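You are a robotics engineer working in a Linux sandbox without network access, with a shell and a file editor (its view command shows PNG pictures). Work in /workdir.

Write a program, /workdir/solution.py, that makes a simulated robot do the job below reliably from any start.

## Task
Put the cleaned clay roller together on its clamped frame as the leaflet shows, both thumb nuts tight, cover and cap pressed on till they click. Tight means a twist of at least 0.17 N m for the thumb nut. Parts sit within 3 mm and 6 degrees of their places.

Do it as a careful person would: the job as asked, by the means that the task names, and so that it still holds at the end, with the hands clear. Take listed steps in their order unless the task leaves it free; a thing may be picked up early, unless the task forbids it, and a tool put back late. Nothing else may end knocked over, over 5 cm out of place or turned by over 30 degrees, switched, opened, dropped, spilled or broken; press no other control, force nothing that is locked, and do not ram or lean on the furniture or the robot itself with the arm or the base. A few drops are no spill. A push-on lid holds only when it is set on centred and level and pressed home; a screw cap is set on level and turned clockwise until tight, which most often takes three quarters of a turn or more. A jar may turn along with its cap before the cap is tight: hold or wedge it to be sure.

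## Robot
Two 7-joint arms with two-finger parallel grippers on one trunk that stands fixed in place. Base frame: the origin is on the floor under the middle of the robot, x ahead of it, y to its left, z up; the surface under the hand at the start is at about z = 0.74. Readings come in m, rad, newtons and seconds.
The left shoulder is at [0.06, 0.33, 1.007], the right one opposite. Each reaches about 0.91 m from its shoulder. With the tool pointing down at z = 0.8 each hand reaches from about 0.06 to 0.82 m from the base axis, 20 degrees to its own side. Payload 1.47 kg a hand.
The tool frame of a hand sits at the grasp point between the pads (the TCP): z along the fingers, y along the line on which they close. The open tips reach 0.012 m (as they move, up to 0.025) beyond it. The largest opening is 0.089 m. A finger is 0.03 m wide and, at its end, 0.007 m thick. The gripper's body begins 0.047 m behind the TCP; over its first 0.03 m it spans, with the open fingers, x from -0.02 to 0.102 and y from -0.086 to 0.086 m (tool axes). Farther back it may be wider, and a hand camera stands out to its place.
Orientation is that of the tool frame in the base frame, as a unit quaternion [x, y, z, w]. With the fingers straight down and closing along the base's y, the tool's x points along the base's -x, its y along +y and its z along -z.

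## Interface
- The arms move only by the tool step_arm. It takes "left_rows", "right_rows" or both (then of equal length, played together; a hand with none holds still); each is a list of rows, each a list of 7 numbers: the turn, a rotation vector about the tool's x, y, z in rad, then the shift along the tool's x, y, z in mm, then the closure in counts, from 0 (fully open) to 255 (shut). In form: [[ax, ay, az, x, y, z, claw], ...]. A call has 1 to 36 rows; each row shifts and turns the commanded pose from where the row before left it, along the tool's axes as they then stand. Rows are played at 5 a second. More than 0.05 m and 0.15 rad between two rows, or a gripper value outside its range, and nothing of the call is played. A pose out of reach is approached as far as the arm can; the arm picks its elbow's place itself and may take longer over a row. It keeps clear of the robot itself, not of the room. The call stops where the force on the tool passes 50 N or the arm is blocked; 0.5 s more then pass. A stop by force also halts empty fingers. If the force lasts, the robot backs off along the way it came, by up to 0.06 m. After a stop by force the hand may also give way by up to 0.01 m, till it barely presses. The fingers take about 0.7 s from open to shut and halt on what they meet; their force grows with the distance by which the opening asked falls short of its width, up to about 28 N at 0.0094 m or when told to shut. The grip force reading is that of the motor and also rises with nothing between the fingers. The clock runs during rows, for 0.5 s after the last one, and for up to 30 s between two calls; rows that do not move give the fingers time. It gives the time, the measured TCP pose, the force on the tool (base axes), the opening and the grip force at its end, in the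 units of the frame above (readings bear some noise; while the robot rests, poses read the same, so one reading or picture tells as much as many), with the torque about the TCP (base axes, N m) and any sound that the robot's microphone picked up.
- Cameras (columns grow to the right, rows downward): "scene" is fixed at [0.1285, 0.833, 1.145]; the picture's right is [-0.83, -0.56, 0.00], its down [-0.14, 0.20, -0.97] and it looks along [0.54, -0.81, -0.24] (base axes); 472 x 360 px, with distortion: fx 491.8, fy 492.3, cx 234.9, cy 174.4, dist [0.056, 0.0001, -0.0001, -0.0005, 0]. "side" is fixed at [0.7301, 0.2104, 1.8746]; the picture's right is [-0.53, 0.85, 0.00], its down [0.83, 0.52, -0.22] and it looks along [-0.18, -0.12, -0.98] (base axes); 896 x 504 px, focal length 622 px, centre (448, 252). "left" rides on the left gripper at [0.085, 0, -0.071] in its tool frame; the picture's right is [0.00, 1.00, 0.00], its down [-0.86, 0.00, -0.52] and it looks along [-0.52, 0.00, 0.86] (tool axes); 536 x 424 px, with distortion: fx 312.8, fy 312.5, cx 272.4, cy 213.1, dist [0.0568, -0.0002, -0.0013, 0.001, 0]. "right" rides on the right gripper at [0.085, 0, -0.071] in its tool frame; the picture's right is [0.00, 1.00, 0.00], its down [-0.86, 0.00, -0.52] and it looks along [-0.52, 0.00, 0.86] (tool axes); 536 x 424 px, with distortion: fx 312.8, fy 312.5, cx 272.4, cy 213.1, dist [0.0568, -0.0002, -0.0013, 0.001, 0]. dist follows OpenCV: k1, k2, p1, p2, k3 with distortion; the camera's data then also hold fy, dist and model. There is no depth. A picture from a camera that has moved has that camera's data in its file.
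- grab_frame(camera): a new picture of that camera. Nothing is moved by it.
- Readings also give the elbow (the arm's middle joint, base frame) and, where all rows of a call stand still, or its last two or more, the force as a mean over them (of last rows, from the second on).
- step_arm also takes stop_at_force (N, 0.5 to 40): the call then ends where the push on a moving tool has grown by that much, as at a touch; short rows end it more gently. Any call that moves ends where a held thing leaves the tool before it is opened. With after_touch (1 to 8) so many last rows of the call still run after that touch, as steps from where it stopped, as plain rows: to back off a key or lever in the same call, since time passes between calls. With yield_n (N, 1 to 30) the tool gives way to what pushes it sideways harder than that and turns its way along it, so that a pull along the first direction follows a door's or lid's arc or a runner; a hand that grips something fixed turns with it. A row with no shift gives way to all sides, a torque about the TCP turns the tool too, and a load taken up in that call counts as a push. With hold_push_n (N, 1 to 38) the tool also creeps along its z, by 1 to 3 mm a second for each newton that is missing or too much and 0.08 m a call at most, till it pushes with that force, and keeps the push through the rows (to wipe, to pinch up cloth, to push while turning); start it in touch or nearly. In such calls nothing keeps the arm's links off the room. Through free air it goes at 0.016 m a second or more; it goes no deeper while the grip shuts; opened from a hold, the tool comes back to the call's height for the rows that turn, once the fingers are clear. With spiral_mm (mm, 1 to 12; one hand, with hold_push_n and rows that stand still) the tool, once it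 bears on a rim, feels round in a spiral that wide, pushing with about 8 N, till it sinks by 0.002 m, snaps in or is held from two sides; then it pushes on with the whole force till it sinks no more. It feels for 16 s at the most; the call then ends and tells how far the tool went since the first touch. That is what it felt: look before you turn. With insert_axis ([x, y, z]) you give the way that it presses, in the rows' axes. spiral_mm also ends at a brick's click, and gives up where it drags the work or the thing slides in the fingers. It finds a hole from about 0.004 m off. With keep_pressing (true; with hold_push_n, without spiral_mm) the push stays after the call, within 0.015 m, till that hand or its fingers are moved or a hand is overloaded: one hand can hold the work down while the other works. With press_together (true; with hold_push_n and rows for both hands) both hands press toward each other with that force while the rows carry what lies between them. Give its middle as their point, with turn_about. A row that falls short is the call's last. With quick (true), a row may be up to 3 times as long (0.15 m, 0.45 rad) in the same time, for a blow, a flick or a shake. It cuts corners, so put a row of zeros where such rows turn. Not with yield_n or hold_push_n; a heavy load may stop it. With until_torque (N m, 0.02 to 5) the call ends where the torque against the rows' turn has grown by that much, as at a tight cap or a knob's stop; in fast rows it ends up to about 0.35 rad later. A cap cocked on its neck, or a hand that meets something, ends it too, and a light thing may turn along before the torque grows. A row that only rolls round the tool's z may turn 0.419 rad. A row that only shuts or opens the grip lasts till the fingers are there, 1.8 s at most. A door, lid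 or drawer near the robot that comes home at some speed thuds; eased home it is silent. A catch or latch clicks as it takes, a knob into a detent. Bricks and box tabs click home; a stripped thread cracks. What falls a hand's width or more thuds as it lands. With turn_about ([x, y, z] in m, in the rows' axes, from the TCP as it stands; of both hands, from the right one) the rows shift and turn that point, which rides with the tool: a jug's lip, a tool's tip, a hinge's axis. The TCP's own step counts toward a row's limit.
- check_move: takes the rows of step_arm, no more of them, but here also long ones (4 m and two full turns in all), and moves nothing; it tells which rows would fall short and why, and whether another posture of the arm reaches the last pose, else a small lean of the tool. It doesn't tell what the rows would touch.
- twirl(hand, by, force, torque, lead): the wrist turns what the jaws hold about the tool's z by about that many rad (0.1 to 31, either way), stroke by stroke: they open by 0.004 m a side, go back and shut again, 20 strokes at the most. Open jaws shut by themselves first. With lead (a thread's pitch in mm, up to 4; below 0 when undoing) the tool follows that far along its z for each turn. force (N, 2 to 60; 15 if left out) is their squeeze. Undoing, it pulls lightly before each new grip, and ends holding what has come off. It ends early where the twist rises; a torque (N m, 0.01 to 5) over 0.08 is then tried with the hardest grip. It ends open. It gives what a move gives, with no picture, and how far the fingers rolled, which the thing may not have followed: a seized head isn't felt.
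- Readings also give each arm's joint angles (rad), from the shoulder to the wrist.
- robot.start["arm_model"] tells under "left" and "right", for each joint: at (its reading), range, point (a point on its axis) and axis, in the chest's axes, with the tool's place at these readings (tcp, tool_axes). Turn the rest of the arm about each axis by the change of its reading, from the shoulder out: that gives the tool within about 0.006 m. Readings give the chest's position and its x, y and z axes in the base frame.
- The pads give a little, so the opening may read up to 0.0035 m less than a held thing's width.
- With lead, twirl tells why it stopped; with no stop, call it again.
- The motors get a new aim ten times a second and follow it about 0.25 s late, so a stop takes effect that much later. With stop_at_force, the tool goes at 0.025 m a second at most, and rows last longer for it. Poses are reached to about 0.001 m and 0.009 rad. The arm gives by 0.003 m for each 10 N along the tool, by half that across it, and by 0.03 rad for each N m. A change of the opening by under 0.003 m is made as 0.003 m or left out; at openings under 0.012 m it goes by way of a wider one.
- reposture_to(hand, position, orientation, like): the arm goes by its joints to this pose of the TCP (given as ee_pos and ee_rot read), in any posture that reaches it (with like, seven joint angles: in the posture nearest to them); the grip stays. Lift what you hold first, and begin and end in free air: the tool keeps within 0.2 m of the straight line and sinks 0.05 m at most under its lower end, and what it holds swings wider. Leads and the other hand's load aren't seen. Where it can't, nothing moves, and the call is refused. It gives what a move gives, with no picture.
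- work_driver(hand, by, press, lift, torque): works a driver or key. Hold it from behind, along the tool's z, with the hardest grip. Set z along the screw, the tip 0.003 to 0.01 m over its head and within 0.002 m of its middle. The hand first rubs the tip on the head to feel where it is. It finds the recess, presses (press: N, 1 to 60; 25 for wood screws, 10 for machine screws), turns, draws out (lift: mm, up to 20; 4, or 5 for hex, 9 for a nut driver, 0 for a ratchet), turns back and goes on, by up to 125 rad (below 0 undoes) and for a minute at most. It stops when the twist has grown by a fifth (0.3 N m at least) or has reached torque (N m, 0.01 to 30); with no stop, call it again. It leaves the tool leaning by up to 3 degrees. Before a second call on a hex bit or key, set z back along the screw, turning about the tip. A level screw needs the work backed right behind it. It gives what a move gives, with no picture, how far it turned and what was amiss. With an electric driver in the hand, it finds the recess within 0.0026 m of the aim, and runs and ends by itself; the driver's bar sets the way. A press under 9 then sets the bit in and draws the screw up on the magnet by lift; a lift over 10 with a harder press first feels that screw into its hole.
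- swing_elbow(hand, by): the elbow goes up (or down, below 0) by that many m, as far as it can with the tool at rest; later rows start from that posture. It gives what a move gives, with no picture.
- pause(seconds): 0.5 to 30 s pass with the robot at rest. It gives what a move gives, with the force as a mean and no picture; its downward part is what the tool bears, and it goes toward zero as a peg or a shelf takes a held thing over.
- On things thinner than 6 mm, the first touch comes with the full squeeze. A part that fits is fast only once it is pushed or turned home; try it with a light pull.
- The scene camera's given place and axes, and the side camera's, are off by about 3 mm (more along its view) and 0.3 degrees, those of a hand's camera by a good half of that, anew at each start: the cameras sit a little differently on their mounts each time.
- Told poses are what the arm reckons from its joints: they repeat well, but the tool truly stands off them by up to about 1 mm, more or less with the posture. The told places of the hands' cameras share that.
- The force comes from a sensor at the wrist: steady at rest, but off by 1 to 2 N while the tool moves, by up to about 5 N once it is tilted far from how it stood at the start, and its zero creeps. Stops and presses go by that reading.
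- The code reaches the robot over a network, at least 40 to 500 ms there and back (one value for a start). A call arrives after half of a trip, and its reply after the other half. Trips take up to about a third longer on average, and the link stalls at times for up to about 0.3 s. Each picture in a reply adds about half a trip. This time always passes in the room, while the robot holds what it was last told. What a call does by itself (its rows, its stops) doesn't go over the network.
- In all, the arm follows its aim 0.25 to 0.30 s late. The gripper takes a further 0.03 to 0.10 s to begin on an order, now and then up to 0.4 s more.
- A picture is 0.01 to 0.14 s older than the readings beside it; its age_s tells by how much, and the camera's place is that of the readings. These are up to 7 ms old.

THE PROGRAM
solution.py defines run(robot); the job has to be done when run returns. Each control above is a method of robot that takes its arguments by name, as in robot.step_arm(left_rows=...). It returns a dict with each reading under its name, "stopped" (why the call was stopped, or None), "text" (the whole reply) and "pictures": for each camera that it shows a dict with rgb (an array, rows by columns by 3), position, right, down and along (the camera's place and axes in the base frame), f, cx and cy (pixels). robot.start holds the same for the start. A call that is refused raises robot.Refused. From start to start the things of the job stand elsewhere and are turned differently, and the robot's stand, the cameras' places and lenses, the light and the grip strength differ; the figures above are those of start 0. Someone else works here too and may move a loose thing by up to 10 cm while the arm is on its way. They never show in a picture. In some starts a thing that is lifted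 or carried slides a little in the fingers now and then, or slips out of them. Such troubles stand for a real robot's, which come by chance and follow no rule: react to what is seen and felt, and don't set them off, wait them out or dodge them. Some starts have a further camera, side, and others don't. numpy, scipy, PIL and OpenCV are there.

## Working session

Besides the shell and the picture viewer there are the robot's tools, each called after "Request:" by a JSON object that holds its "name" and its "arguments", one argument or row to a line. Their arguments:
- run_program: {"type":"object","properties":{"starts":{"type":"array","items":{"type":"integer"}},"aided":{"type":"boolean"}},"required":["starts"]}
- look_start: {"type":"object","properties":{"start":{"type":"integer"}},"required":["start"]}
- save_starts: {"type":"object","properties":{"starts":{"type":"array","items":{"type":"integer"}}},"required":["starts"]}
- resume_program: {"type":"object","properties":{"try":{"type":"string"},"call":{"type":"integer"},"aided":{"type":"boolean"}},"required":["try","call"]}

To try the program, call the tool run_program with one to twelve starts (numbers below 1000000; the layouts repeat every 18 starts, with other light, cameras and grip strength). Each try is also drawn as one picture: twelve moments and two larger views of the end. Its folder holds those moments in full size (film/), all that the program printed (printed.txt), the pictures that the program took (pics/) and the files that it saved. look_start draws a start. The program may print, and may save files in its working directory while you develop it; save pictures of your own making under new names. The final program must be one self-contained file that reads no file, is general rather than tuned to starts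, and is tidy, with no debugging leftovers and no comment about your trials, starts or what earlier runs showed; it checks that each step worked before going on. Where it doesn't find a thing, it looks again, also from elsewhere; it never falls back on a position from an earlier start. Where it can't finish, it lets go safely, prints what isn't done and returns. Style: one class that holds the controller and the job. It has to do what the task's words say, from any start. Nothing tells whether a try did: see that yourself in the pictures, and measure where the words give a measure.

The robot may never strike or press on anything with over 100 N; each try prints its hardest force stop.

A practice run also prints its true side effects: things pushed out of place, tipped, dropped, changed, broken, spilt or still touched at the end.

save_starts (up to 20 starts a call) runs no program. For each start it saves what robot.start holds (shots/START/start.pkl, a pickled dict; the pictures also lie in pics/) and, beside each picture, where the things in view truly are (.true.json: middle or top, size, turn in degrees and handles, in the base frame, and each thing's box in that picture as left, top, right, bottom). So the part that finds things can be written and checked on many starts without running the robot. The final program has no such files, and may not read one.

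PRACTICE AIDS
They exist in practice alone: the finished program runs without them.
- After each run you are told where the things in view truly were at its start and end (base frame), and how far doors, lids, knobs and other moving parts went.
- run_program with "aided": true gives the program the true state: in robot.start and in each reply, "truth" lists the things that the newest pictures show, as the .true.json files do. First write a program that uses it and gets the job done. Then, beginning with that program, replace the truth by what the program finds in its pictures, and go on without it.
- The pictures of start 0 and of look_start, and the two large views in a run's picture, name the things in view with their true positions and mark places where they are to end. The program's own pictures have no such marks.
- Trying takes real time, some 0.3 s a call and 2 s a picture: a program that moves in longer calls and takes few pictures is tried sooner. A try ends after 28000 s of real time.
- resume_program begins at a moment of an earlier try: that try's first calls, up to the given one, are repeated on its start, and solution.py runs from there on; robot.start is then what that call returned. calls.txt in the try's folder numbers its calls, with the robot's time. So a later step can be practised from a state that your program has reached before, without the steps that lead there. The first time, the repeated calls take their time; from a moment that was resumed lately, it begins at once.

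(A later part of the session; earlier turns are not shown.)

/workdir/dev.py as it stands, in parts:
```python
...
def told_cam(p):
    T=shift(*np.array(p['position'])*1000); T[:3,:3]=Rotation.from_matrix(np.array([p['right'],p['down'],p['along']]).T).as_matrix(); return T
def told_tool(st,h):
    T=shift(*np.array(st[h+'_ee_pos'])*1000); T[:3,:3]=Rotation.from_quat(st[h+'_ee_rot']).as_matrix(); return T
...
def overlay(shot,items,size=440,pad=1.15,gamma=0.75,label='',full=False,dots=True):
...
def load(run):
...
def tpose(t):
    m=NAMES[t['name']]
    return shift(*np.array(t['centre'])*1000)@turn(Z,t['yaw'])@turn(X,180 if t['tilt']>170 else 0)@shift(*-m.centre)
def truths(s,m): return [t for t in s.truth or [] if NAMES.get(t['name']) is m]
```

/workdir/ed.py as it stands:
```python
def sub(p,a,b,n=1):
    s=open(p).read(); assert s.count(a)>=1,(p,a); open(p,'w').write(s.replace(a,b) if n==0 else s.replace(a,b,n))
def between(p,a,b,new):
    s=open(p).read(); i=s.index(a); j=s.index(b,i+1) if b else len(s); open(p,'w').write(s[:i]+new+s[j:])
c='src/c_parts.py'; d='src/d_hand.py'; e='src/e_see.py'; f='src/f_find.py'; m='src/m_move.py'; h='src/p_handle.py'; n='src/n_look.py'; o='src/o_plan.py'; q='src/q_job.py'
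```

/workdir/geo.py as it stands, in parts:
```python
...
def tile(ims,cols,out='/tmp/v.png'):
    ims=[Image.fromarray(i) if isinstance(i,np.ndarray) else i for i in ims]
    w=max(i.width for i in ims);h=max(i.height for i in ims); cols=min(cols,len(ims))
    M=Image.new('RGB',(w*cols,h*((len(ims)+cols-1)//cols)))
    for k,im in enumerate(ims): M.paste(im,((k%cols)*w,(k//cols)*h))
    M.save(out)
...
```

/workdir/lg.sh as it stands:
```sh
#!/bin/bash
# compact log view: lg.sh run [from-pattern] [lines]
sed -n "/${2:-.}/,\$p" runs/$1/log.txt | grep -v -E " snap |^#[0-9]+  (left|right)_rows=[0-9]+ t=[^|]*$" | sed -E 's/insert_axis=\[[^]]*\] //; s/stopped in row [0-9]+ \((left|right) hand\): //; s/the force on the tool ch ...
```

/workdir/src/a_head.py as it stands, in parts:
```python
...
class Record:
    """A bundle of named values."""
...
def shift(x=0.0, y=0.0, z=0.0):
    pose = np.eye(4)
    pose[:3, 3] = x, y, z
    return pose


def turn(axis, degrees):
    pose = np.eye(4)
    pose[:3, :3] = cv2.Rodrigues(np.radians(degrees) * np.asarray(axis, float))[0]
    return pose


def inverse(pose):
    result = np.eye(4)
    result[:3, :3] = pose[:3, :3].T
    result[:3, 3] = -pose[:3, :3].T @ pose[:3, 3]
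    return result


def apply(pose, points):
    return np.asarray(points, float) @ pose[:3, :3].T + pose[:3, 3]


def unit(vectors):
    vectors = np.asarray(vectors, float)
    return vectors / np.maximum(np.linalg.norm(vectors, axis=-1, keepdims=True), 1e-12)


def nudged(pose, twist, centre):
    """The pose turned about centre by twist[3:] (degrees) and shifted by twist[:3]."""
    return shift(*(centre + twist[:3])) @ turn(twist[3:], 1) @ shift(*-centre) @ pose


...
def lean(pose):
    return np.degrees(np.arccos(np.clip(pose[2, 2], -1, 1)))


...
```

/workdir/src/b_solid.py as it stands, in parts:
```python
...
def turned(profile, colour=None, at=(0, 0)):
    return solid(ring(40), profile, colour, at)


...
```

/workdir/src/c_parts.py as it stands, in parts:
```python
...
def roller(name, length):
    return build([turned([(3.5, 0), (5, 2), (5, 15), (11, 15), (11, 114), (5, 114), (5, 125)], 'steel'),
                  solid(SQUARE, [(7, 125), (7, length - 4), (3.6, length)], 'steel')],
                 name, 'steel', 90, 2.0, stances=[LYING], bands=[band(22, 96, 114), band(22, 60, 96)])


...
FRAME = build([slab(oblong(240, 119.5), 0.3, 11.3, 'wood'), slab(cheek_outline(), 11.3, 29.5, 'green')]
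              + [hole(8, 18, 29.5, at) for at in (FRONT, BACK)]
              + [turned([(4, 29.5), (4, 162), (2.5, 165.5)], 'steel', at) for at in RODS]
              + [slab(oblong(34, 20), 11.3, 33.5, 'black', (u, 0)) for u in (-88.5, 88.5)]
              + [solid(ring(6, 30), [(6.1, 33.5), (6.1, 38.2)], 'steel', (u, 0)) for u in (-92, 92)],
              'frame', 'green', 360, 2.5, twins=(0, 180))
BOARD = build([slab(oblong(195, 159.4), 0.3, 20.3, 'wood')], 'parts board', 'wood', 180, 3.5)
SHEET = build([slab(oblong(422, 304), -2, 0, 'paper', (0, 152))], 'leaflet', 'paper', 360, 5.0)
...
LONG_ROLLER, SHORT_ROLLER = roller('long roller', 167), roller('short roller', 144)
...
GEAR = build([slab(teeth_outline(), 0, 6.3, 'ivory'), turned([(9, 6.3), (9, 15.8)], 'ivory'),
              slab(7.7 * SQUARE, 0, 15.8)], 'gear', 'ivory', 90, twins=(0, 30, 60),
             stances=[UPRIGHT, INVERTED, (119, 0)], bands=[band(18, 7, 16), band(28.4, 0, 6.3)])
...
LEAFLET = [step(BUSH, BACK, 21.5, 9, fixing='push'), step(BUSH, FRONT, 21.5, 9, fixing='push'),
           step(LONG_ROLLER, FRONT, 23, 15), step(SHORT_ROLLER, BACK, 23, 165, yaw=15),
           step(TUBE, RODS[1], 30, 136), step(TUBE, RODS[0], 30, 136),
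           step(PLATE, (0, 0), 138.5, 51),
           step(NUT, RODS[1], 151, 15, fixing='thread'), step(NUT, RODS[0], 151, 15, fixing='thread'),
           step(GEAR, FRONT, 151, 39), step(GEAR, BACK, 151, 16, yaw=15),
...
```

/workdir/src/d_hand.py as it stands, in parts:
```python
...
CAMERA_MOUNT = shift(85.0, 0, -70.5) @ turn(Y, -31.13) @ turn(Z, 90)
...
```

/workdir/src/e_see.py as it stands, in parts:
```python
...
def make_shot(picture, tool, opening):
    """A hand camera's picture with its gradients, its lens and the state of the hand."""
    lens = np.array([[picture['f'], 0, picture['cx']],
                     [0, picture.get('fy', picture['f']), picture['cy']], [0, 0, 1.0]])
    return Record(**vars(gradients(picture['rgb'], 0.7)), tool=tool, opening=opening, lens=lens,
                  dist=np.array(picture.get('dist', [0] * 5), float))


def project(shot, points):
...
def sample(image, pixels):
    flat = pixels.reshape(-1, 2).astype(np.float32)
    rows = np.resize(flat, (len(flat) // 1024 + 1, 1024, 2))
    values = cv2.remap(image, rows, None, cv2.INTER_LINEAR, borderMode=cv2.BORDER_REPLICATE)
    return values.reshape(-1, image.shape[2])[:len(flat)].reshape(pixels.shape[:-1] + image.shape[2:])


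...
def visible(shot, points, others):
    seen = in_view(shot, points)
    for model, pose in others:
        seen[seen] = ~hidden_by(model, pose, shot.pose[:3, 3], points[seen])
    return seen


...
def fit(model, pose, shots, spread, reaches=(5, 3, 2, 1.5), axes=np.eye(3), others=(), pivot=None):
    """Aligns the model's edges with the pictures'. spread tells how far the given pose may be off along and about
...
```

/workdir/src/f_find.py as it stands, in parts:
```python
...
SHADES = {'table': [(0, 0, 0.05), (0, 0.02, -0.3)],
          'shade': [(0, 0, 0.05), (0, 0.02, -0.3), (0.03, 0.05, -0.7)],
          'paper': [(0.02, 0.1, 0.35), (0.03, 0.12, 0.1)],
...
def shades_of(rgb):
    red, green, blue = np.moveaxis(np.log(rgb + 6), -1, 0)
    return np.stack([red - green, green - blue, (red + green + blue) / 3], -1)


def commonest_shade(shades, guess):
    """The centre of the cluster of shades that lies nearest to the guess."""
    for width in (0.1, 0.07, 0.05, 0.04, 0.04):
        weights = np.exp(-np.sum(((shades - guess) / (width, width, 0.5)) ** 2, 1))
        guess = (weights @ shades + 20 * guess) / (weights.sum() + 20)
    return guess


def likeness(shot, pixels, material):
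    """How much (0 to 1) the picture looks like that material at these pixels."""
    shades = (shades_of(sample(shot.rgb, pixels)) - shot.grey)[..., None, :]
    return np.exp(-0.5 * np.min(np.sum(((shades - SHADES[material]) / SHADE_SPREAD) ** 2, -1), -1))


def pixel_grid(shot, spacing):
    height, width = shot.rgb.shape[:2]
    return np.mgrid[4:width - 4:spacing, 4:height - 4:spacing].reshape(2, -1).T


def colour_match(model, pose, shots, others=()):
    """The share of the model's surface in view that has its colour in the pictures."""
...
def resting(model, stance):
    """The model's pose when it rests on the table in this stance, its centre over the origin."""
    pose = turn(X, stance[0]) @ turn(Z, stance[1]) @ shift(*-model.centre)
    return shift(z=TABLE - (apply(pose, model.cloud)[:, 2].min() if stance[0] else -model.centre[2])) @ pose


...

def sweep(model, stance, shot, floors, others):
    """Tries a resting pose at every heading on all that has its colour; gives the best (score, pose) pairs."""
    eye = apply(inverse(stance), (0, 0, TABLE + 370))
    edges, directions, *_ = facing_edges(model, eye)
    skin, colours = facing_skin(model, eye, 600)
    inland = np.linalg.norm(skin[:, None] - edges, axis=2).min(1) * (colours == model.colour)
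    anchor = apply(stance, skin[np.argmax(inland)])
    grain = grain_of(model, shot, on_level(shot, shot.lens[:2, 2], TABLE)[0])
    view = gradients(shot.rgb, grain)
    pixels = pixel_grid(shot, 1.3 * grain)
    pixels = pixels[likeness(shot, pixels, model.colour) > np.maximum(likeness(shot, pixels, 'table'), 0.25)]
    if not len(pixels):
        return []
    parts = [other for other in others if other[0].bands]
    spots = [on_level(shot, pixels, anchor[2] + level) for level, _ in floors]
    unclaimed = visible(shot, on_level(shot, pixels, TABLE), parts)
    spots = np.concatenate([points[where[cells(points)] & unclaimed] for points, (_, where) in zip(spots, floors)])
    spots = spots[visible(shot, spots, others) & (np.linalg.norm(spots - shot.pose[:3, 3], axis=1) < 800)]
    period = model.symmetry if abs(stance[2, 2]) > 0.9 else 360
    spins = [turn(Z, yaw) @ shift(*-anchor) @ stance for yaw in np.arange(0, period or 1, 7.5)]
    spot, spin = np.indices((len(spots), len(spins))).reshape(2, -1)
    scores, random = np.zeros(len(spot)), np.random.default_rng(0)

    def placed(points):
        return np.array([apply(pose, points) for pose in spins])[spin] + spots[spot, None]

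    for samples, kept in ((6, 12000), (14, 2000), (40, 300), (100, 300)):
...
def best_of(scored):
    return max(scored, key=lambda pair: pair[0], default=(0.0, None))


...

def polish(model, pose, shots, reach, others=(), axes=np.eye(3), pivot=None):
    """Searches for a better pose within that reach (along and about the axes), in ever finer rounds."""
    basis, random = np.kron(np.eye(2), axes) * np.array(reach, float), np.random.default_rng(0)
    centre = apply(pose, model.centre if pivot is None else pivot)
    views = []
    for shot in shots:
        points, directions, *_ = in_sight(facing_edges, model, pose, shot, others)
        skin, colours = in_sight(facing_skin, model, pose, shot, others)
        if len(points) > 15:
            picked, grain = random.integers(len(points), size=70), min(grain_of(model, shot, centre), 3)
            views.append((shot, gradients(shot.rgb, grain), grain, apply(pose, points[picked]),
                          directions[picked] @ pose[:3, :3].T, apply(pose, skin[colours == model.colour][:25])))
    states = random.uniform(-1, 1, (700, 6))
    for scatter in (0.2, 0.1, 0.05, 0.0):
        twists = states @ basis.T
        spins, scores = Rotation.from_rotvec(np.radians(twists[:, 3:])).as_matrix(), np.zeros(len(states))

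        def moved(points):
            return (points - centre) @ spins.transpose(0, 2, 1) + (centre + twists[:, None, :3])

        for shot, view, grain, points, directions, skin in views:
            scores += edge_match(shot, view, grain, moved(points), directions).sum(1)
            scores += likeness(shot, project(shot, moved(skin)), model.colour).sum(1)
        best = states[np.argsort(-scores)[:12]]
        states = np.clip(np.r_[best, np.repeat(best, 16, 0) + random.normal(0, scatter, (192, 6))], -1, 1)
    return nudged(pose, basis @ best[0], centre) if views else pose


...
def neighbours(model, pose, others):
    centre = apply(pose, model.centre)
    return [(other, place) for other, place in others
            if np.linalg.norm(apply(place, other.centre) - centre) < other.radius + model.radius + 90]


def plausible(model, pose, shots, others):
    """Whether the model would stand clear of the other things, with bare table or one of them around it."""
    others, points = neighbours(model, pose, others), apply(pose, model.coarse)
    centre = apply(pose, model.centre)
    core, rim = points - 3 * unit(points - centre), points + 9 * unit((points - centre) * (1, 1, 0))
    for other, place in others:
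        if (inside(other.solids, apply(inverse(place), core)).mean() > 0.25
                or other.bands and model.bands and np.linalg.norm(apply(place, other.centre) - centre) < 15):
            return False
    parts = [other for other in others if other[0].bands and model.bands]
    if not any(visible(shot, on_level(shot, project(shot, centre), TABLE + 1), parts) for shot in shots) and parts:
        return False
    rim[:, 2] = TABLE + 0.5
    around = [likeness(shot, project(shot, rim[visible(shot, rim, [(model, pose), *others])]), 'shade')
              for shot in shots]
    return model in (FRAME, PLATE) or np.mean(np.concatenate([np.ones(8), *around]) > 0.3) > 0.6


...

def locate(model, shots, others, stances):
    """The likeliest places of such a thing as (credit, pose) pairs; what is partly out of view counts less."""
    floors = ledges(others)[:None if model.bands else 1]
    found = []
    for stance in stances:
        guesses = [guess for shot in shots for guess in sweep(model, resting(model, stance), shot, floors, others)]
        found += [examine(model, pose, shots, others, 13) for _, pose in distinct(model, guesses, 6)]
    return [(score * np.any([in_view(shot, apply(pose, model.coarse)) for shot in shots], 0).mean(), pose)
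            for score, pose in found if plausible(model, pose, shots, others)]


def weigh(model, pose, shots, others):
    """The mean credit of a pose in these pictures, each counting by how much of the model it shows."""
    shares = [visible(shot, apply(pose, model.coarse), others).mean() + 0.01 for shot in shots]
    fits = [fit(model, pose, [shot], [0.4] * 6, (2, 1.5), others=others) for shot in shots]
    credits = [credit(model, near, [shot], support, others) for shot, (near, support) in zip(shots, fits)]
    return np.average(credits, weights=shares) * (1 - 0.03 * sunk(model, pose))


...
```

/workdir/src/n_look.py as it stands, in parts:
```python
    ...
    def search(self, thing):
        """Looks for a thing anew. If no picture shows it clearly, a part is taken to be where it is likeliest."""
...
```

```bash
cd /workdir && for r in 1 3 5; do echo "--- $r"; awk '/weigh/{w=w" "$2"@"$NF} /=====/{w=""} /scrutin/{print substr($0,1,95), "|", w; w=""}' runs/017_start$r/log.txt | awk '!s[substr($0,1,32)]++' | cut -c1-220; done; ./lg.sh 017_start5 "===== 0 bush" 24
```

```text
--- 1
  scrutiny thumb nut certain [ 470.62 -133.69  748.01] ERR [0.62 0.31 0.01] yaw 0.0 lean 0.1 tr |  0.52@0 0.53@0 0.22@0 0.15@20 0.20@55 0.26@17 0.19@180 0.29@174
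  scrutiny gear certain [478.49  13.85 747.94] ERR [-0.51 -0.15 -0.06] yaw -0.1 lean 0.1 true t |  0.43@0 0.39@2 0.19@0 0.26@12 0.18@180 0.16@127 0.17@0 0.21@3
  scrutiny gear doubtful [ 856.46 -725.27  751.67] ERR [ 211.46 -558.27    0.67] yaw 41.3 lean  |  0.35@121 0.21@113 0.29@180 0.17@143 0.28@180 0.13@132 0.19@0 0.18@9
  scrutiny gear certain [ 833.33 -770.3   751.93] ERR [ 188.33 -603.3     0.93] yaw -23.9 lean  |  0.26@117 0.19@117 0.10@122 0.10@123 0.08@0 0.06@25 0.08@180 0.09@145
  scrutiny gear certain [ 833.46 -771.91  751.7 ] ERR [ 188.46 -604.91    0.7 ] yaw -12.5 lean  |  0.25@119 0.19@120 0.09@180 0.05@165 0.11@0 0.07@37 0.10@108 0.21@120
  scrutiny gear certain [ 833.14 -772.16  751.68] ERR [ 188.14 -605.16    0.68] yaw -23.9 lean  |  0.26@119 0.21@119 0.10@113 0.23@119 0.08@0 0.04@39 0.10@0 0.04@41
  scrutiny gear certain [ 832.98 -772.2   751.69] ERR [ 187.98 -605.2     0.69] yaw -8.9 lean 1 |  0.26@119 0.25@124 0.13@114 0.09@108 0.10@180 0.07@168 0.09@112 0.08@132
  scrutiny gear certain [ 834.37 -769.13  751.68] ERR [ 189.37 -602.13    0.68] yaw 38.0 lean 1 |  0.25@120 0.21@119 0.13@114 0.10@118 0.09@0 0.02@48 0.09@180 0.09@139
  scrutiny gear certain [ 834.07 -769.27  751.68] ERR [ 189.07 -602.27    0.68] yaw -27.6 lean  |  0.26@119 0.23@119 0.11@109 0.20@119 0.08@114 0.10@80 0.08@180 0.11@141
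  scrutiny gear certain [ 833.15 -772.26  751.68] ERR [ 188.15 -605.26    0.68] yaw 33.8 lean 1 |  0.27@119 0.22@119 0.10@113 0.24@119 0.08@121 0.03@138 0.10@180 0.07@153
  scrutiny gear certain [ 833.45 -771.52  751.7 ] ERR [ 188.45 -604.52    0.7 ] yaw -26.9 lean  |  0.25@119 0.10@115 0.26@119 0.22@119 0.11@113 0.09@142 0.10@0 0.05@38
  scrutiny gear certain [ 833.54 -770.89  751.68] ERR [ 188.54 -603.89    0.68] yaw -40.0 lean  |  0.27@119 0.21@119 0.13@115 0.11@116 0.10@0 0.09@15 0.10@180 0.05@134
  scrutiny gear certain [ 833.1  -772.9   751.69] ERR [ 188.1  -605.9     0.69] yaw -43.7 lean  |  0.24@119 0.20@119 0.14@115 0.10@115 0.10@0 0.06@33 0.09@180 0.04@146
  !! scrutinise a closer look does not show it |  0.21@119 0.21@119 0.09@0 0.05@22 0.10@180 0.07@155 0.09@118 0.06@132
  scrutiny gear doubtful [358.11  65.54 753.03] ERR [-222.89   22.54 -145.97] yaw -43.2 lean 15 |  0.25@106 0.25@106 0.18@180 0.19@158 0.13@0 0.05@51 0.13@0 0.29@16
  scrutiny gear doubtful [ 119.84 -331.36  751.83] ERR [-525.16 -164.36    0.83] yaw -18.9 lean |  0.30@123 0.24@128 0.24@180 0.14@162 0.23@0 0.19@23 0.22@180 0.13@151
  scrutiny gear doubtful [ 641.   -170.53  751.94] ERR [-4.   -3.53  0.94] yaw -17.5 lean 117.2 |  0.44@117 0.25@129 0.41@0 0.37@7 0.32@121 0.36@89 0.32@113 0.21@137
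  scrutiny gear doubtful [ 847.32 -709.09  751.62] ERR [ 202.32 -542.09    0.62] yaw -6.9 lean  |  0.32@119 0.19@113 0.30@117 0.29@117 0.29@180 0.31@168 0.27@116 0.15@111
  scrutiny gear doubtful [1167.6  -883.48  745.8 ] ERR [ 522.6  -716.48   -5.2 ] yaw -14.4 lean |  0.24@180 0.16@146 0.21@122 0.20@123 0.21@0 0.40@16 0.21@0 0.37@15
  scrutiny gear doubtful [ 589.4  -609.34  747.9 ] ERR [ -55.6  -442.34   -3.1 ] yaw 15.7 lean  |  0.26@0 0.15@33 0.26@180 0.15@158 0.25@0 0.23@38 0.18@180 0.06@135
  scrutiny gear doubtful [ -31.35 -710.54  746.91] ERR [-676.35 -543.54   -4.09] yaw 6.7 lean 1 |  0.19@121 0.24@118 0.14@0 0.30@10 0.13@123 0.11@111 0.12@180 0.16@173
  scrutiny gear doubtful [  10.07 -262.41  751.73] ERR [-634.93  -95.41    0.73] yaw 30.0 lean  |  0.23@0 0.10@22 0.21@180 0.20@164 0.18@180 0.33@171 0.19@0 0.31@21
  scrutiny gear doubtful [ 162.71 -374.86  749.62] ERR [-482.29 -207.86   -1.38] yaw -32.3 lean |  0.11@180 0.25@162 0.11@0 0.17@22 0.04@171 0.10@143 0.08@117 0.29@90
  scrutiny gear doubtful [ 847.27 -709.36  751.77] ERR [ 202.27 -542.36    0.77] yaw 21.4 lean  |  0.34@122 0.31@119 0.29@180 0.20@167 0.28@123 0.24@110 0.22@117 0.14@101
  scrutiny gear doubtful [1171.14 -880.6   745.1 ] ERR [ 526.14 -713.6    -5.9 ] yaw -19.2 lean |  0.24@180 0.14@154 0.23@0 0.36@16 0.19@0 0.10@33 0.13@180 0.17@139
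  scrutiny gear doubtful [ 589.98 -624.81  747.9 ] ERR [ -55.02 -457.81   -3.1 ] yaw -26.2 lean |  0.26@0 0.21@17 0.24@180 0.17@139 0.19@0 0.18@44 0.13@180 0.11@130
--- 3
  scrutiny bush certain [ 685.9  -219.8   748.53] ERR [-0.1   0.2   0.53] yaw 0.0 lean 179.6 tr |  0.43@180 0.43@175 0.24@0 0.19@27 0.21@81 0.22@80 0.20@0 0.21@23
  scrutiny bush certain [452.    20.66 749.19] ERR [-1.    0.66 -0.81] yaw 0.0 lean 73.0 true t |  0.48@73 0.48@73 0.24@0 0.40@20 0.21@0 0.31@10 0.19@0 0.17@14
  scrutiny short roller certain [598.18 290.53 818.  ] ERR [ 0.18 -0.47 -0.  ] yaw -4.5 lean 0. |  0.59@0 0.58@0 0.41@87 0.41@85 0.36@91 0.35@85 0.27@85 0.29@82
  scrutiny thumb nut certain [785.12  41.82 752.12] ERR [ 0.12 -1.18 -0.88] yaw 0.0 lean 88.0 t |  0.46@88 0.44@88 0.37@90 0.30@82 0.30@47 0.30@49 0.27@43 0.16@33
  scrutiny thumb nut certain [456.25  15.68 747.9 ] ERR [-0.75 -0.32 -0.1 ] yaw 0.0 lean 0.2 tr |  0.54@0 0.53@0 0.23@0 0.39@10 0.22@180 0.24@170 0.22@42 0.54@1
  scrutiny gear certain [ 717.83 -175.87  747.88] ERR [-0.17  1.13 -0.12] yaw 0.3 lean 0.4 true |  0.51@0 0.51@2 0.32@127 0.31@126 0.26@180 0.27@171 0.25@180 0.10@148
  scrutiny gear certain [ 675.64 -113.35  759.43] ERR [-0.36  0.65 -0.57] yaw 1.1 lean 0.1 true |  0.56@0 0.57@0 0.25@180 0.27@150 0.17@128 0.21@87 0.18@117 0.23@116
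  scrutiny gear certain [456.58  11.96 747.9 ] ERR [-0.42 -1.04 -0.1 ] yaw -0.2 lean 0.2 true t |  0.47@0 0.29@4 0.33@111 0.20@86 0.27@0 0.26@16 0.28@180 0.32@172
--- 5
  scrutiny long roller doubtful [ 857.06 -487.29  755.83] ERR [ 695.06 -471.29  698.83] yaw 5.7 |  0.29@99 0.28@99 0.26@83 0.18@85 0.22@83 0.21@85 0.22@84 0.21@89
  !! scrutinise a closer look does not show it |  0.17@88 0.07@85 0.13@87 0.07@84 0.09@80 0.11@79 0.09@86 0.10@92
  scrutiny long roller certain [733.71 -64.96 751.94] ERR [571.71 -48.96 694.94] yaw -10.5 lean |  0.31@92 0.23@98 0.21@86 0.19@85 0.20@97 0.20@94 0.18@87 0.22@91
===== 0 bush seen t 83.2 adv 0 00:05
 plan left 2.1 final w 19 tilt [0, 0] yaw [-30, 60] 3s
 examine 0.46 [404.39 -48.13 748.47] yaw 0 lean 0
 examine 0.46 [404.39 -48.14 748.47] yaw 0 lean 0
 recheck ERR [ 0.39 -0.14 0.47] yaw 0.0 lean 0.3 true tilt 0 foot 0
#49 r8 saf=7 t=131.9 [400.1 -46.2 801.4] F [-0.1, -0.1, -0.2] w 27.6
 examine 0.46 [404.34 -47.98 748.47] yaw -0 lean 0
 examine 0.47 [404.37 -48.03 748.48] yaw -0 lean 0
 recheck ERR [ 0.37 -0.03 0.48] yaw 0.0 lean 0.2 true tilt 0 foot 0
#52 r10 saf=7.0 t=136.9 [399.7 -45.7 777. ] F [-0.3, -0.3, -0.2] w 27.6
 lower left 0.3
 fit bush 0.61 d[ 0.06 -0.18 0.01] w[-0.02 -0.01 0.01]
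 inhand ERR [ 0.33 0.52 -0.4 ] yaw 0.0 lean 0.1 true tilt 0 foot 0
 fit bush 0.67 d[-0.05 0.09 0.1 ] w[ 0.05 -0.24 -0.01]
 fit bush 0.59 d[-0.03 0.06 0.23] w[ 0.02 0.49 -0. ]
 inhand ERR [ 0.34 0.45 -0.28] yaw 0.0 lean 0.4 true tilt 1 foot 52
 fit frame 0.59 d[-0.4 0.01 -0.09] w[ 0.06 0.01 -0.04]
#63 r10 saf=7.0 t=157.0 [555.3 -61.6 805.7] F [-0.2, 0.3, 0.2] w 19.6 | TOUCH
 lower left 16.3
#64 r3 hold_push_n=12 spiral_mm=3 t=159.6 [555.4 -61.2 797.3] F [0.4, -0.2, -0.3] w 19.6 | the left tool went since the first touch: [0.0001, 0.0004, -0.0083] it sank and bears again, or is held from two sides
#65 r6 saf=7.0 t=161.2 [555.2 -61.5 797.2] F [-0.6, 0.0, 0.3] w 19.6 | TOUCH
 lower left 7.8
#66 r10 hold_push_n=10 t=164.0 [555.3 -61.6 797.1] F [-4.8, 3.5, 9.6] w 19.6
 fit bush 0.77 d[0.5 0.49 0.01] w[-0.36 0.25 -0. ]
```

```bash
cd /workdir && cat > t_scr.py <<'EOF'
from dev import *
import time,sys
_cache={}
def raw(run):
    if run not in _cache:
        _cache.clear(); _cache[run]=(pickle.load(open(f'/workdir/runs/{run}/shots.pkl','rb')),pickle.load(open(f'/workdir/runs/{run}/states.pkl','rb')))
    return _cache[run]
MODELS={m.name:m for m in (FRAME,BOARD,SHEET,*[s.model for s in LEAFLET])}
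def shots_of(run,idx,st):
    P=raw(run)[0]; out=[]
    for i in idx:
        p=P[i]; h=p['hand']
        bias=np.median([told_cam(q)[:3,3]-(told_tool(q['st'],h)@CAMERA_MOUNT)[:3,3] for q in P[:40] if q['hand']==h],0)
        tool=shift(*-bias)@told_cam(p)@inverse(CAMERA_MOUNT); s=make_shot(p,tool,p['st'][h+'_opening']*1000); s.pose=tool@st['mounts'][h]; s.hand=h; s.raw=p['rgb']; s.truth=p.get('truth')
        s.grey=commonest_shade(shades_of(sample(s.rgb,pixel_grid(s,6))),st['greys'][h]); out.append(s)
    return out
def case(run,adv):
    P,ST=raw(run); st=ST[adv]; end=ST[adv+1]['shot'] if adv+1<len(ST) else len(P)
    name,pose,state=st['things'][st['part']]
    others=[(MODELS[n],p) for k,(n,p,s) in enumerate(st['things']) if k!=st['part'] and s not in('lost','held')]
    return Record(model=MODELS[name],pose=pose,state=state,others=others,idx=list(range(st['shot'],end)),st=st,after=ST[min(adv+1,len(ST)-1)]['things'][st['part']][1],seat=st['things'][0][1]@LEAFLET[st['step']].seat)
EOF
cat > /tmp/t3.py <<'EOF'
from t_scr import *
c=case('017_start1',15); print(c.idx); S=shots_of('017_start1',c.idx,c.st)
t=min(truths(S[-1],GEAR),key=lambda t:abs(t['centre'][0]-.645)); print(t)
P=tpose(t)
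ims=[overlay(s,[(GEAR,P)],size=330,pad=2.2,dots=False) for s in S]
c=case('017_start3',7); S2=shots_of('017_start3',c.idx,c.st); print(c.idx)
for s in S2[2:4]:
    P=tpose(truths(s,SHORT_ROLLER)[0]); ims+= [overlay(s,[(SHORT_ROLLER,P)],size=330,full=True),overlay(s,[(SHORT_ROLLER,shift(z=-7)@P)],size=330,full=True)]
tile(ims,4)
EOF
OMP_NUM_THREADS=1 PYTHONPATH=.:$PYTHONPATH python3 /tmp/t3.py
```

```text
[77, 78, 79, 80]
{'name': 'roller gear', 'centre': [0.645, -0.167, 0.751], 'size': [0.029, 0.029, 0.016], 'yaw': 169.0, 'tilt': 16, 'foot_top_z': [0.739, 0.764]}
[39, 40, 41, 42, 43, 44, 45]
```

View /tmp/v.png

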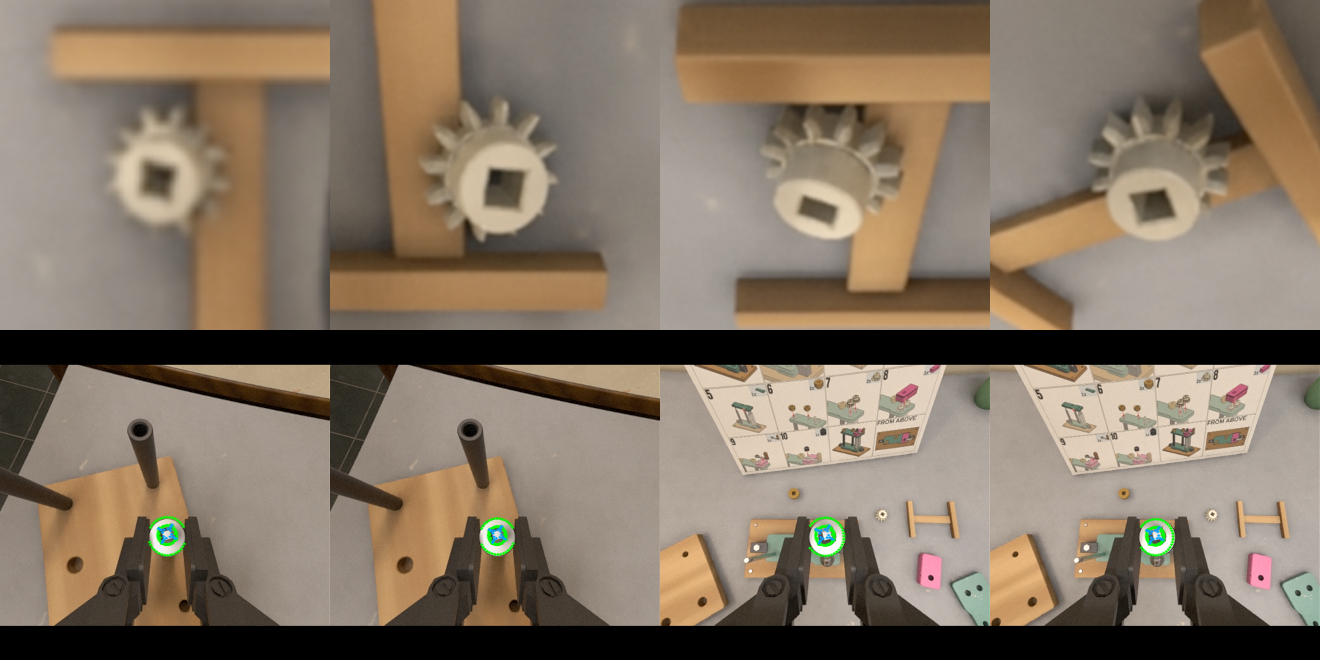

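```bash
cd /workdir && cat > /tmp/t3.py <<'EOF'
from t_scr import *
ims=[]
c=case('017_start3',7); S2=shots_of('017_start3',c.idx,c.st); print(c.idx)
for s in S2[2:4]:
    P=tpose(truths(s,SHORT_ROLLER)[0]); P0=fit(SHORT_ROLLER,P,[s],(1,1,0.1,0.3,0.3,1)); P1=fit(SHORT_ROLLER,shift(z=-7)@P,[s],(1,1,1,0.3,0.3,1)); print(P0[1],P1[1],(P1[0]-P)[:3,3])
    ims+= [overlay(s,[(SHORT_ROLLER,P0[0])],size=430,dots=False,gamma=1.5),overlay(s,[(SHORT_ROLLER,P0[0])],size=430,gamma=1.5),overlay(s,[(SHORT_ROLLER,P1[0])],size=430,gamma=1.5)]
tile(ims,3)
EOF
OMP_NUM_THREADS=1 PYTHONPATH=.:$PYTHONPATH python3 /tmp/t3.py
```

```text
[39, 40, 41, 42, 43, 44, 45]
0.5868070809089782 0.7778655089691024 [ 0.11757135 -0.52479723 -7.11008959]
0.5365195118953999 0.7561034776651764 [-0.19952094 -0.81718054 -7.16800244]
```

View /tmp/v.png

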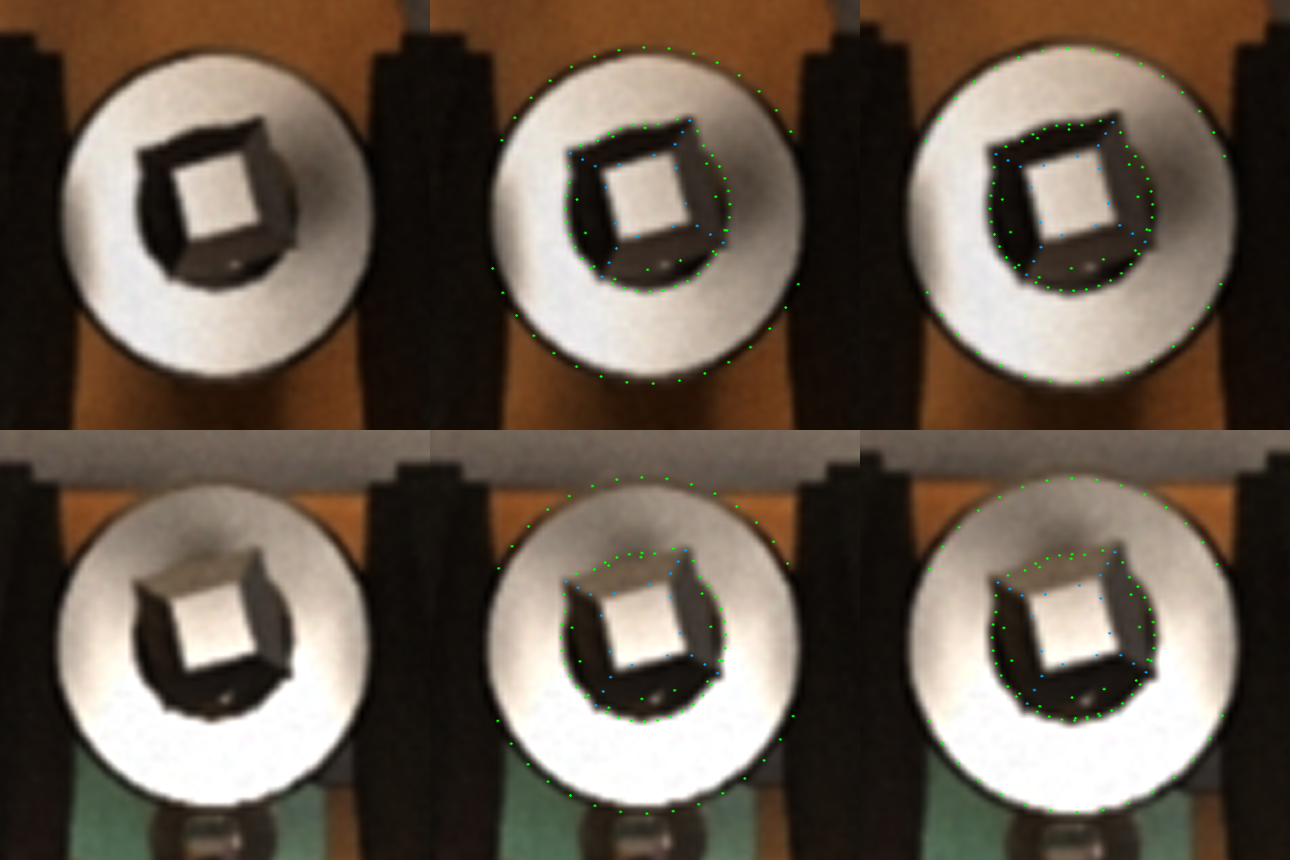

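```bash
cd /workdir && cat > /tmp/e1.py <<'EOF'
from ed import *
sub(c,"turned([(3.5, 0), (5, 2), (5, 15), (11, 15), (11, 114), (5, 114), (5, 125)], 'steel')","turned([(3.5, 0), (5, 2), (5, 15), (10.4, 15), (11, 15.6), (11, 113.4), (10.4, 114), (5, 114),\n                          (5, 125)], 'steel')")
EOF
PYTHONPATH=.:$PYTHONPATH python3 /tmp/e1.py; cat > /tmp/t3.py <<'EOF'
from t_scr import *
c=case('017_start3',7); S2=shots_of('017_start3',c.idx,c.st); print(c.idx)
for s in S2[2:6]:
    P=tpose(truths(s,SHORT_ROLLER)[0]); 
    print([(round(r[1],2),round((r[0]-P)[2,3],1)) for r in [fit(SHORT_ROLLER,shift(z=z)@P,[s],(1,1,1.5,0.3,0.3,1)) for z in (4,0,-4,-7,-12)]])
c=case('017_start1',15); S=shots_of('017_start1',c.idx,c.st)[-3:]
t=min(truths(S[-1],GEAR),key=lambda t:abs(t['centre'][0]-.645)); C=np.array(t['centre'])*1000
near=neighbours(GEAR,tpose(t),c.others); res=[]
t0=time.time()
for d in range(0,360,30):
    P=shift(*C)@turn(Z,d)@turn(X,16)@turn(Z,169-d)@shift(*-GEAR.centre); P=fit(GEAR,P,S,(2,2,2,5,5,5),others=near)[0]; res.append((weigh(GEAR,P,S,near),P))
print([round(r[0],2) for r in res],time.time()-t0); w,P=best_of(res); print(w,lean(P),apply(P,GEAR.centre))
print([(round(fit(GEAR,P,[s],[.4]*6,(2,1.5))[1],2),round(colour_match(GEAR,P,[s]),2)) for s in S])
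for s,p in sorted(locate(GEAR,S,c.others,GEAR.stances),key=lambda x:-x[0]): print(round(s,2),apply(p,GEAR.centre).round(),round(lean(p)))
tile([overlay(s,[(GEAR,P)],size=400,pad=1.5) for s in S],3)
EOF
OMP_NUM_THREADS=1 PYTHONPATH=.:$PYTHONPATH python3 /tmp/t3.py
```

```text
[39, 40, 41, 42, 43, 44, 45]
[(np.float64(0.64), np.float64(2.1)), (np.float64(0.66), np.float64(-0.0)), (np.float64(0.68), np.float64(-3.4)), (np.float64(0.68), np.float64(-6.7)), (np.float64(0.66), np.float64(-10.5))]
[(np.float64(0.6), np.float64(2.1)), (np.float64(0.62), np.float64(0.0)), (np.float64(0.66), np.float64(-3.8)), (np.float64(0.66), np.float64(-6.9)), (np.float64(0.67), np.float64(-10.7))]
[(np.float64(0.58), np.float64(2.2)), (np.float64(0.6), np.float64(0.1)), (np.float64(0.66), np.float64(-3.7)), (np.float64(0.65), np.float64(-6.4)), (np.float64(0.6), np.float64(-10.8))]
[(np.float64(0.62), np.float64(2.3)), (np.float64(0.63), np.float64(0.2)), (np.float64(0.67), np.float64(-3.7)), (np.float64(0.66), np.float64(-6.8)), (np.float64(0.64), np.float64(-10.4))]
[np.float64(0.24), np.float64(0.18), np.float64(0.18), np.float64(0.17), np.float64(0.16), np.float64(0.16), np.float64(0.19), np.float64(0.27), np.float64(0.46), np.float64(0.46), np.float64(0.46), np.float64(0.39)] 0.767397403717041
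0.46166757428942423 15.890808535418369 [ 645.41116246 -166.85789704  751.37544175]
[(np.float64(0.53), np.float64(0.83)), (np.float64(0.49), np.float64(0.79)), (np.float64(0.55), np.float64(0.76))]
0.35 [ 859. -730.  752.] 122
0.34 [ 867. -743.  752.] 121
0.29 [ 965. -693.  748.] 180
0.28 [ 961. -694.  748.] 180
0.17 [ 855. -719.  752.] 115
0.17 [ 971. -720.  752.] 125
0.14 [ 993. -744.  748.] 0
0.13 [ 993. -740.  748.] 0
0.13 [ 981. -716.  748.] 180
0.13 [ 993. -744.  748.] 0
0.12 [ 992. -736.  748.] 0
0.1 [ 981. -724.  748.] 180
```

View /tmp/v.png

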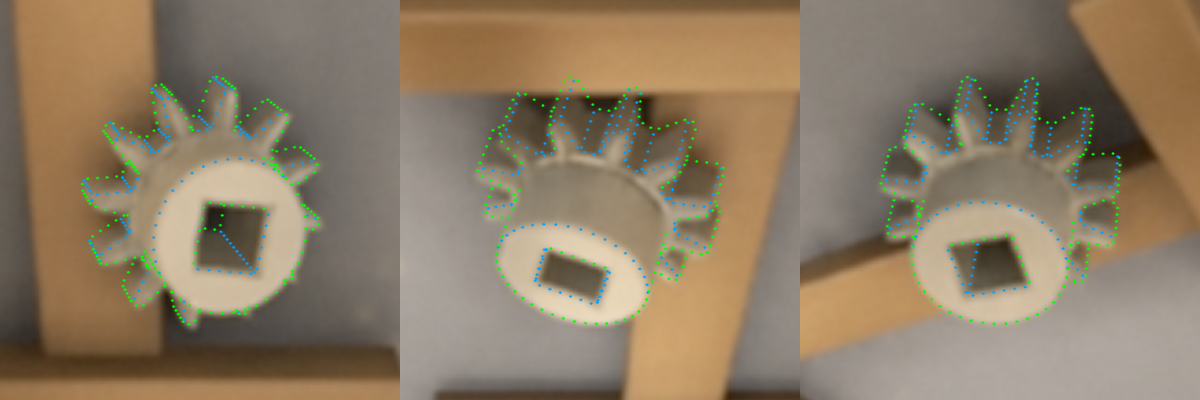

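```bash
cd /workdir && cat > /tmp/e1.py <<'EOF'
from ed import *
sub(f,"def sweep(model, stance, shot, floors, others):","def sweep(model, stance, shot, floors, others, area):")
sub(f,'''    spots = spots[visible(shot, spots, others) & (np.linalg.norm(spots - shot.pose[:3, 3], axis=1) < 800)]
''','''    middle, radius = area or (shot.pose[:3, 3], 700)
    spots = spots[np.hypot(*(spots - middle).T[:2]) < radius]
    spots = spots[visible(shot, spots, others)]
''')
sub(f,'''def locate(model, shots, others, stances):
    """The likeliest places of such a thing as (credit, pose) pairs; what is partly out of view counts less."""''',
'''def locate(model, shots, others, stances, area=None):
    """The likeliest places of such a thing as (credit, pose) pairs; what is partly out of view counts less.
    An area (middle, radius) narrows the search."""''')
sub(f,'''        guesses = [guess for shot in shots for guess in sweep(model, resting(model, stance), shot, floors, others)]
''','''        guesses = [guess for shot in shots
                   for guess in sweep(model, resting(model, stance), shot, floors, others, area)]
''')
sub(f,"others=(), axes=np.eye(3), pivot=None):\n    \"\"\"Searches","others=(), axes=np.eye(3), pivot=None, effort=1):\n    \"\"\"Searches")
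sub(f,"(700, 6)","(700 * effort, 6)")
sub(f,"[:12]]\n        states = np.clip(np.r_[best, np.repeat(best, 16, 0) + random.normal(0, scatter, (192, 6))], -1, 1)","[:12 * effort]]\n        states = np.clip(np.r_[best, random.normal(np.repeat(best, 16, 0), scatter)], -1, 1)")
sub(f,'''    around = [likeness(shot, project(shot, rim[visible(shot, rim, [(model, pose), *others])]), 'shade')''',
      '''    around = [likeness(shot, project(shot, rim[visible(shot, rim, [(model, pose), *others])]), 'ground')''')
sub(f,"""'shade': [(0, 0, 0.05), (0, 0.02, -0.3), (0.03, 0.05, -0.7)],""","""'ground': [(0, 0, 0.05), (0, 0.02, -0.3), (0.03, 0.05, -0.7), (0.23, 0.37, -0.05)],""")
EOF
PYTHONPATH=.:$PYTHONPATH python3 /tmp/e1.py; cat > /tmp/t3.py <<'EOF'
from t_scr import *
cases=[('017_start1',9),('017_start1',12),('017_start1',15),('017_start3',1),('017_start3',3),('017_start3',16),('017_start3',27),('017_start3',8)]
rng=np.random.default_rng(1)
for run,adv in cases[int(sys.argv[1])::2]:
    c=case(run,adv); S=shots_of(run,c.idx[-3:],c.st); M=c.model; P=c.after
    if adv==15: P=shift(645,-167,751)@turn(Z,270)@turn(X,16)@turn(Z,169-270)@shift(*-GEAR.centre)
    near=neighbours(M,P,c.others); P=fit(M,P,S,(2,2,2,5,5,5),others=near)[0]; w0=weigh(M,P,S,near); swing=min(700/M.radius,35)
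    seeds=[nudged(P,np.r_[rng.uniform(-4,4,3),unit(rng.normal(size=3))*swing*rng.uniform(.4,.9)],apply(P,M.centre)) for _ in range(8)]
    out=[]
    for plan in (((1,1),(.35,1)),((1,10),(.35,2)),((1,6),(.6,4),(.3,2))):
        ok=[]; t0=time.time()
        for pose in seeds:
            for scale,eff in plan: pose=polish(M,pose,S,scale*np.array([5,5,8,swing,swing,swing]),near,effort=eff)
            pose=fit(M,pose,S,(2,2,2,5,5,5),others=near)[0]; ok.append(weigh(M,pose,S,near)>0.9*w0)
        out.append(f'{sum(ok)}/8 {(time.time()-t0)/8:.1f}s')
    print(run,adv,M.name,round(w0,2),out,flush=True)
EOF
for k in 0 1; do OMP_NUM_THREADS=1 PYTHONPATH=.:$PYTHONPATH python3 /tmp/t3.py $k & done; wait
```

```text
017_start1 12 gear 0.44 ['4/8 0.4s', '3/8 1.2s', '4/8 1.1s']
017_start1 9 thumb nut 0.53 ['8/8 0.3s', '8/8 1.4s', '8/8 1.4s']
017_start1 15 gear 0.46 ['6/8 0.3s', '7/8 1.2s', '7/8 1.1s']
017_start3 1 bush 0.44 ['5/8 0.4s', '5/8 1.3s', '7/8 1.3s']
017_start3 3 bush 0.48 ['8/8 0.3s', '8/8 1.4s', '8/8 1.3s']
017_start3 16 thumb nut 0.46 ['7/8 0.3s', '7/8 1.3s', '7/8 1.3s']
017_start3 8 short roller 0.57 ['8/8 0.3s', '8/8 1.2s', '8/8 1.2s']
017_start3 27 gear 0.57 ['3/8 0.4s', '6/8 1.2s', '5/8 1.3s']
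```

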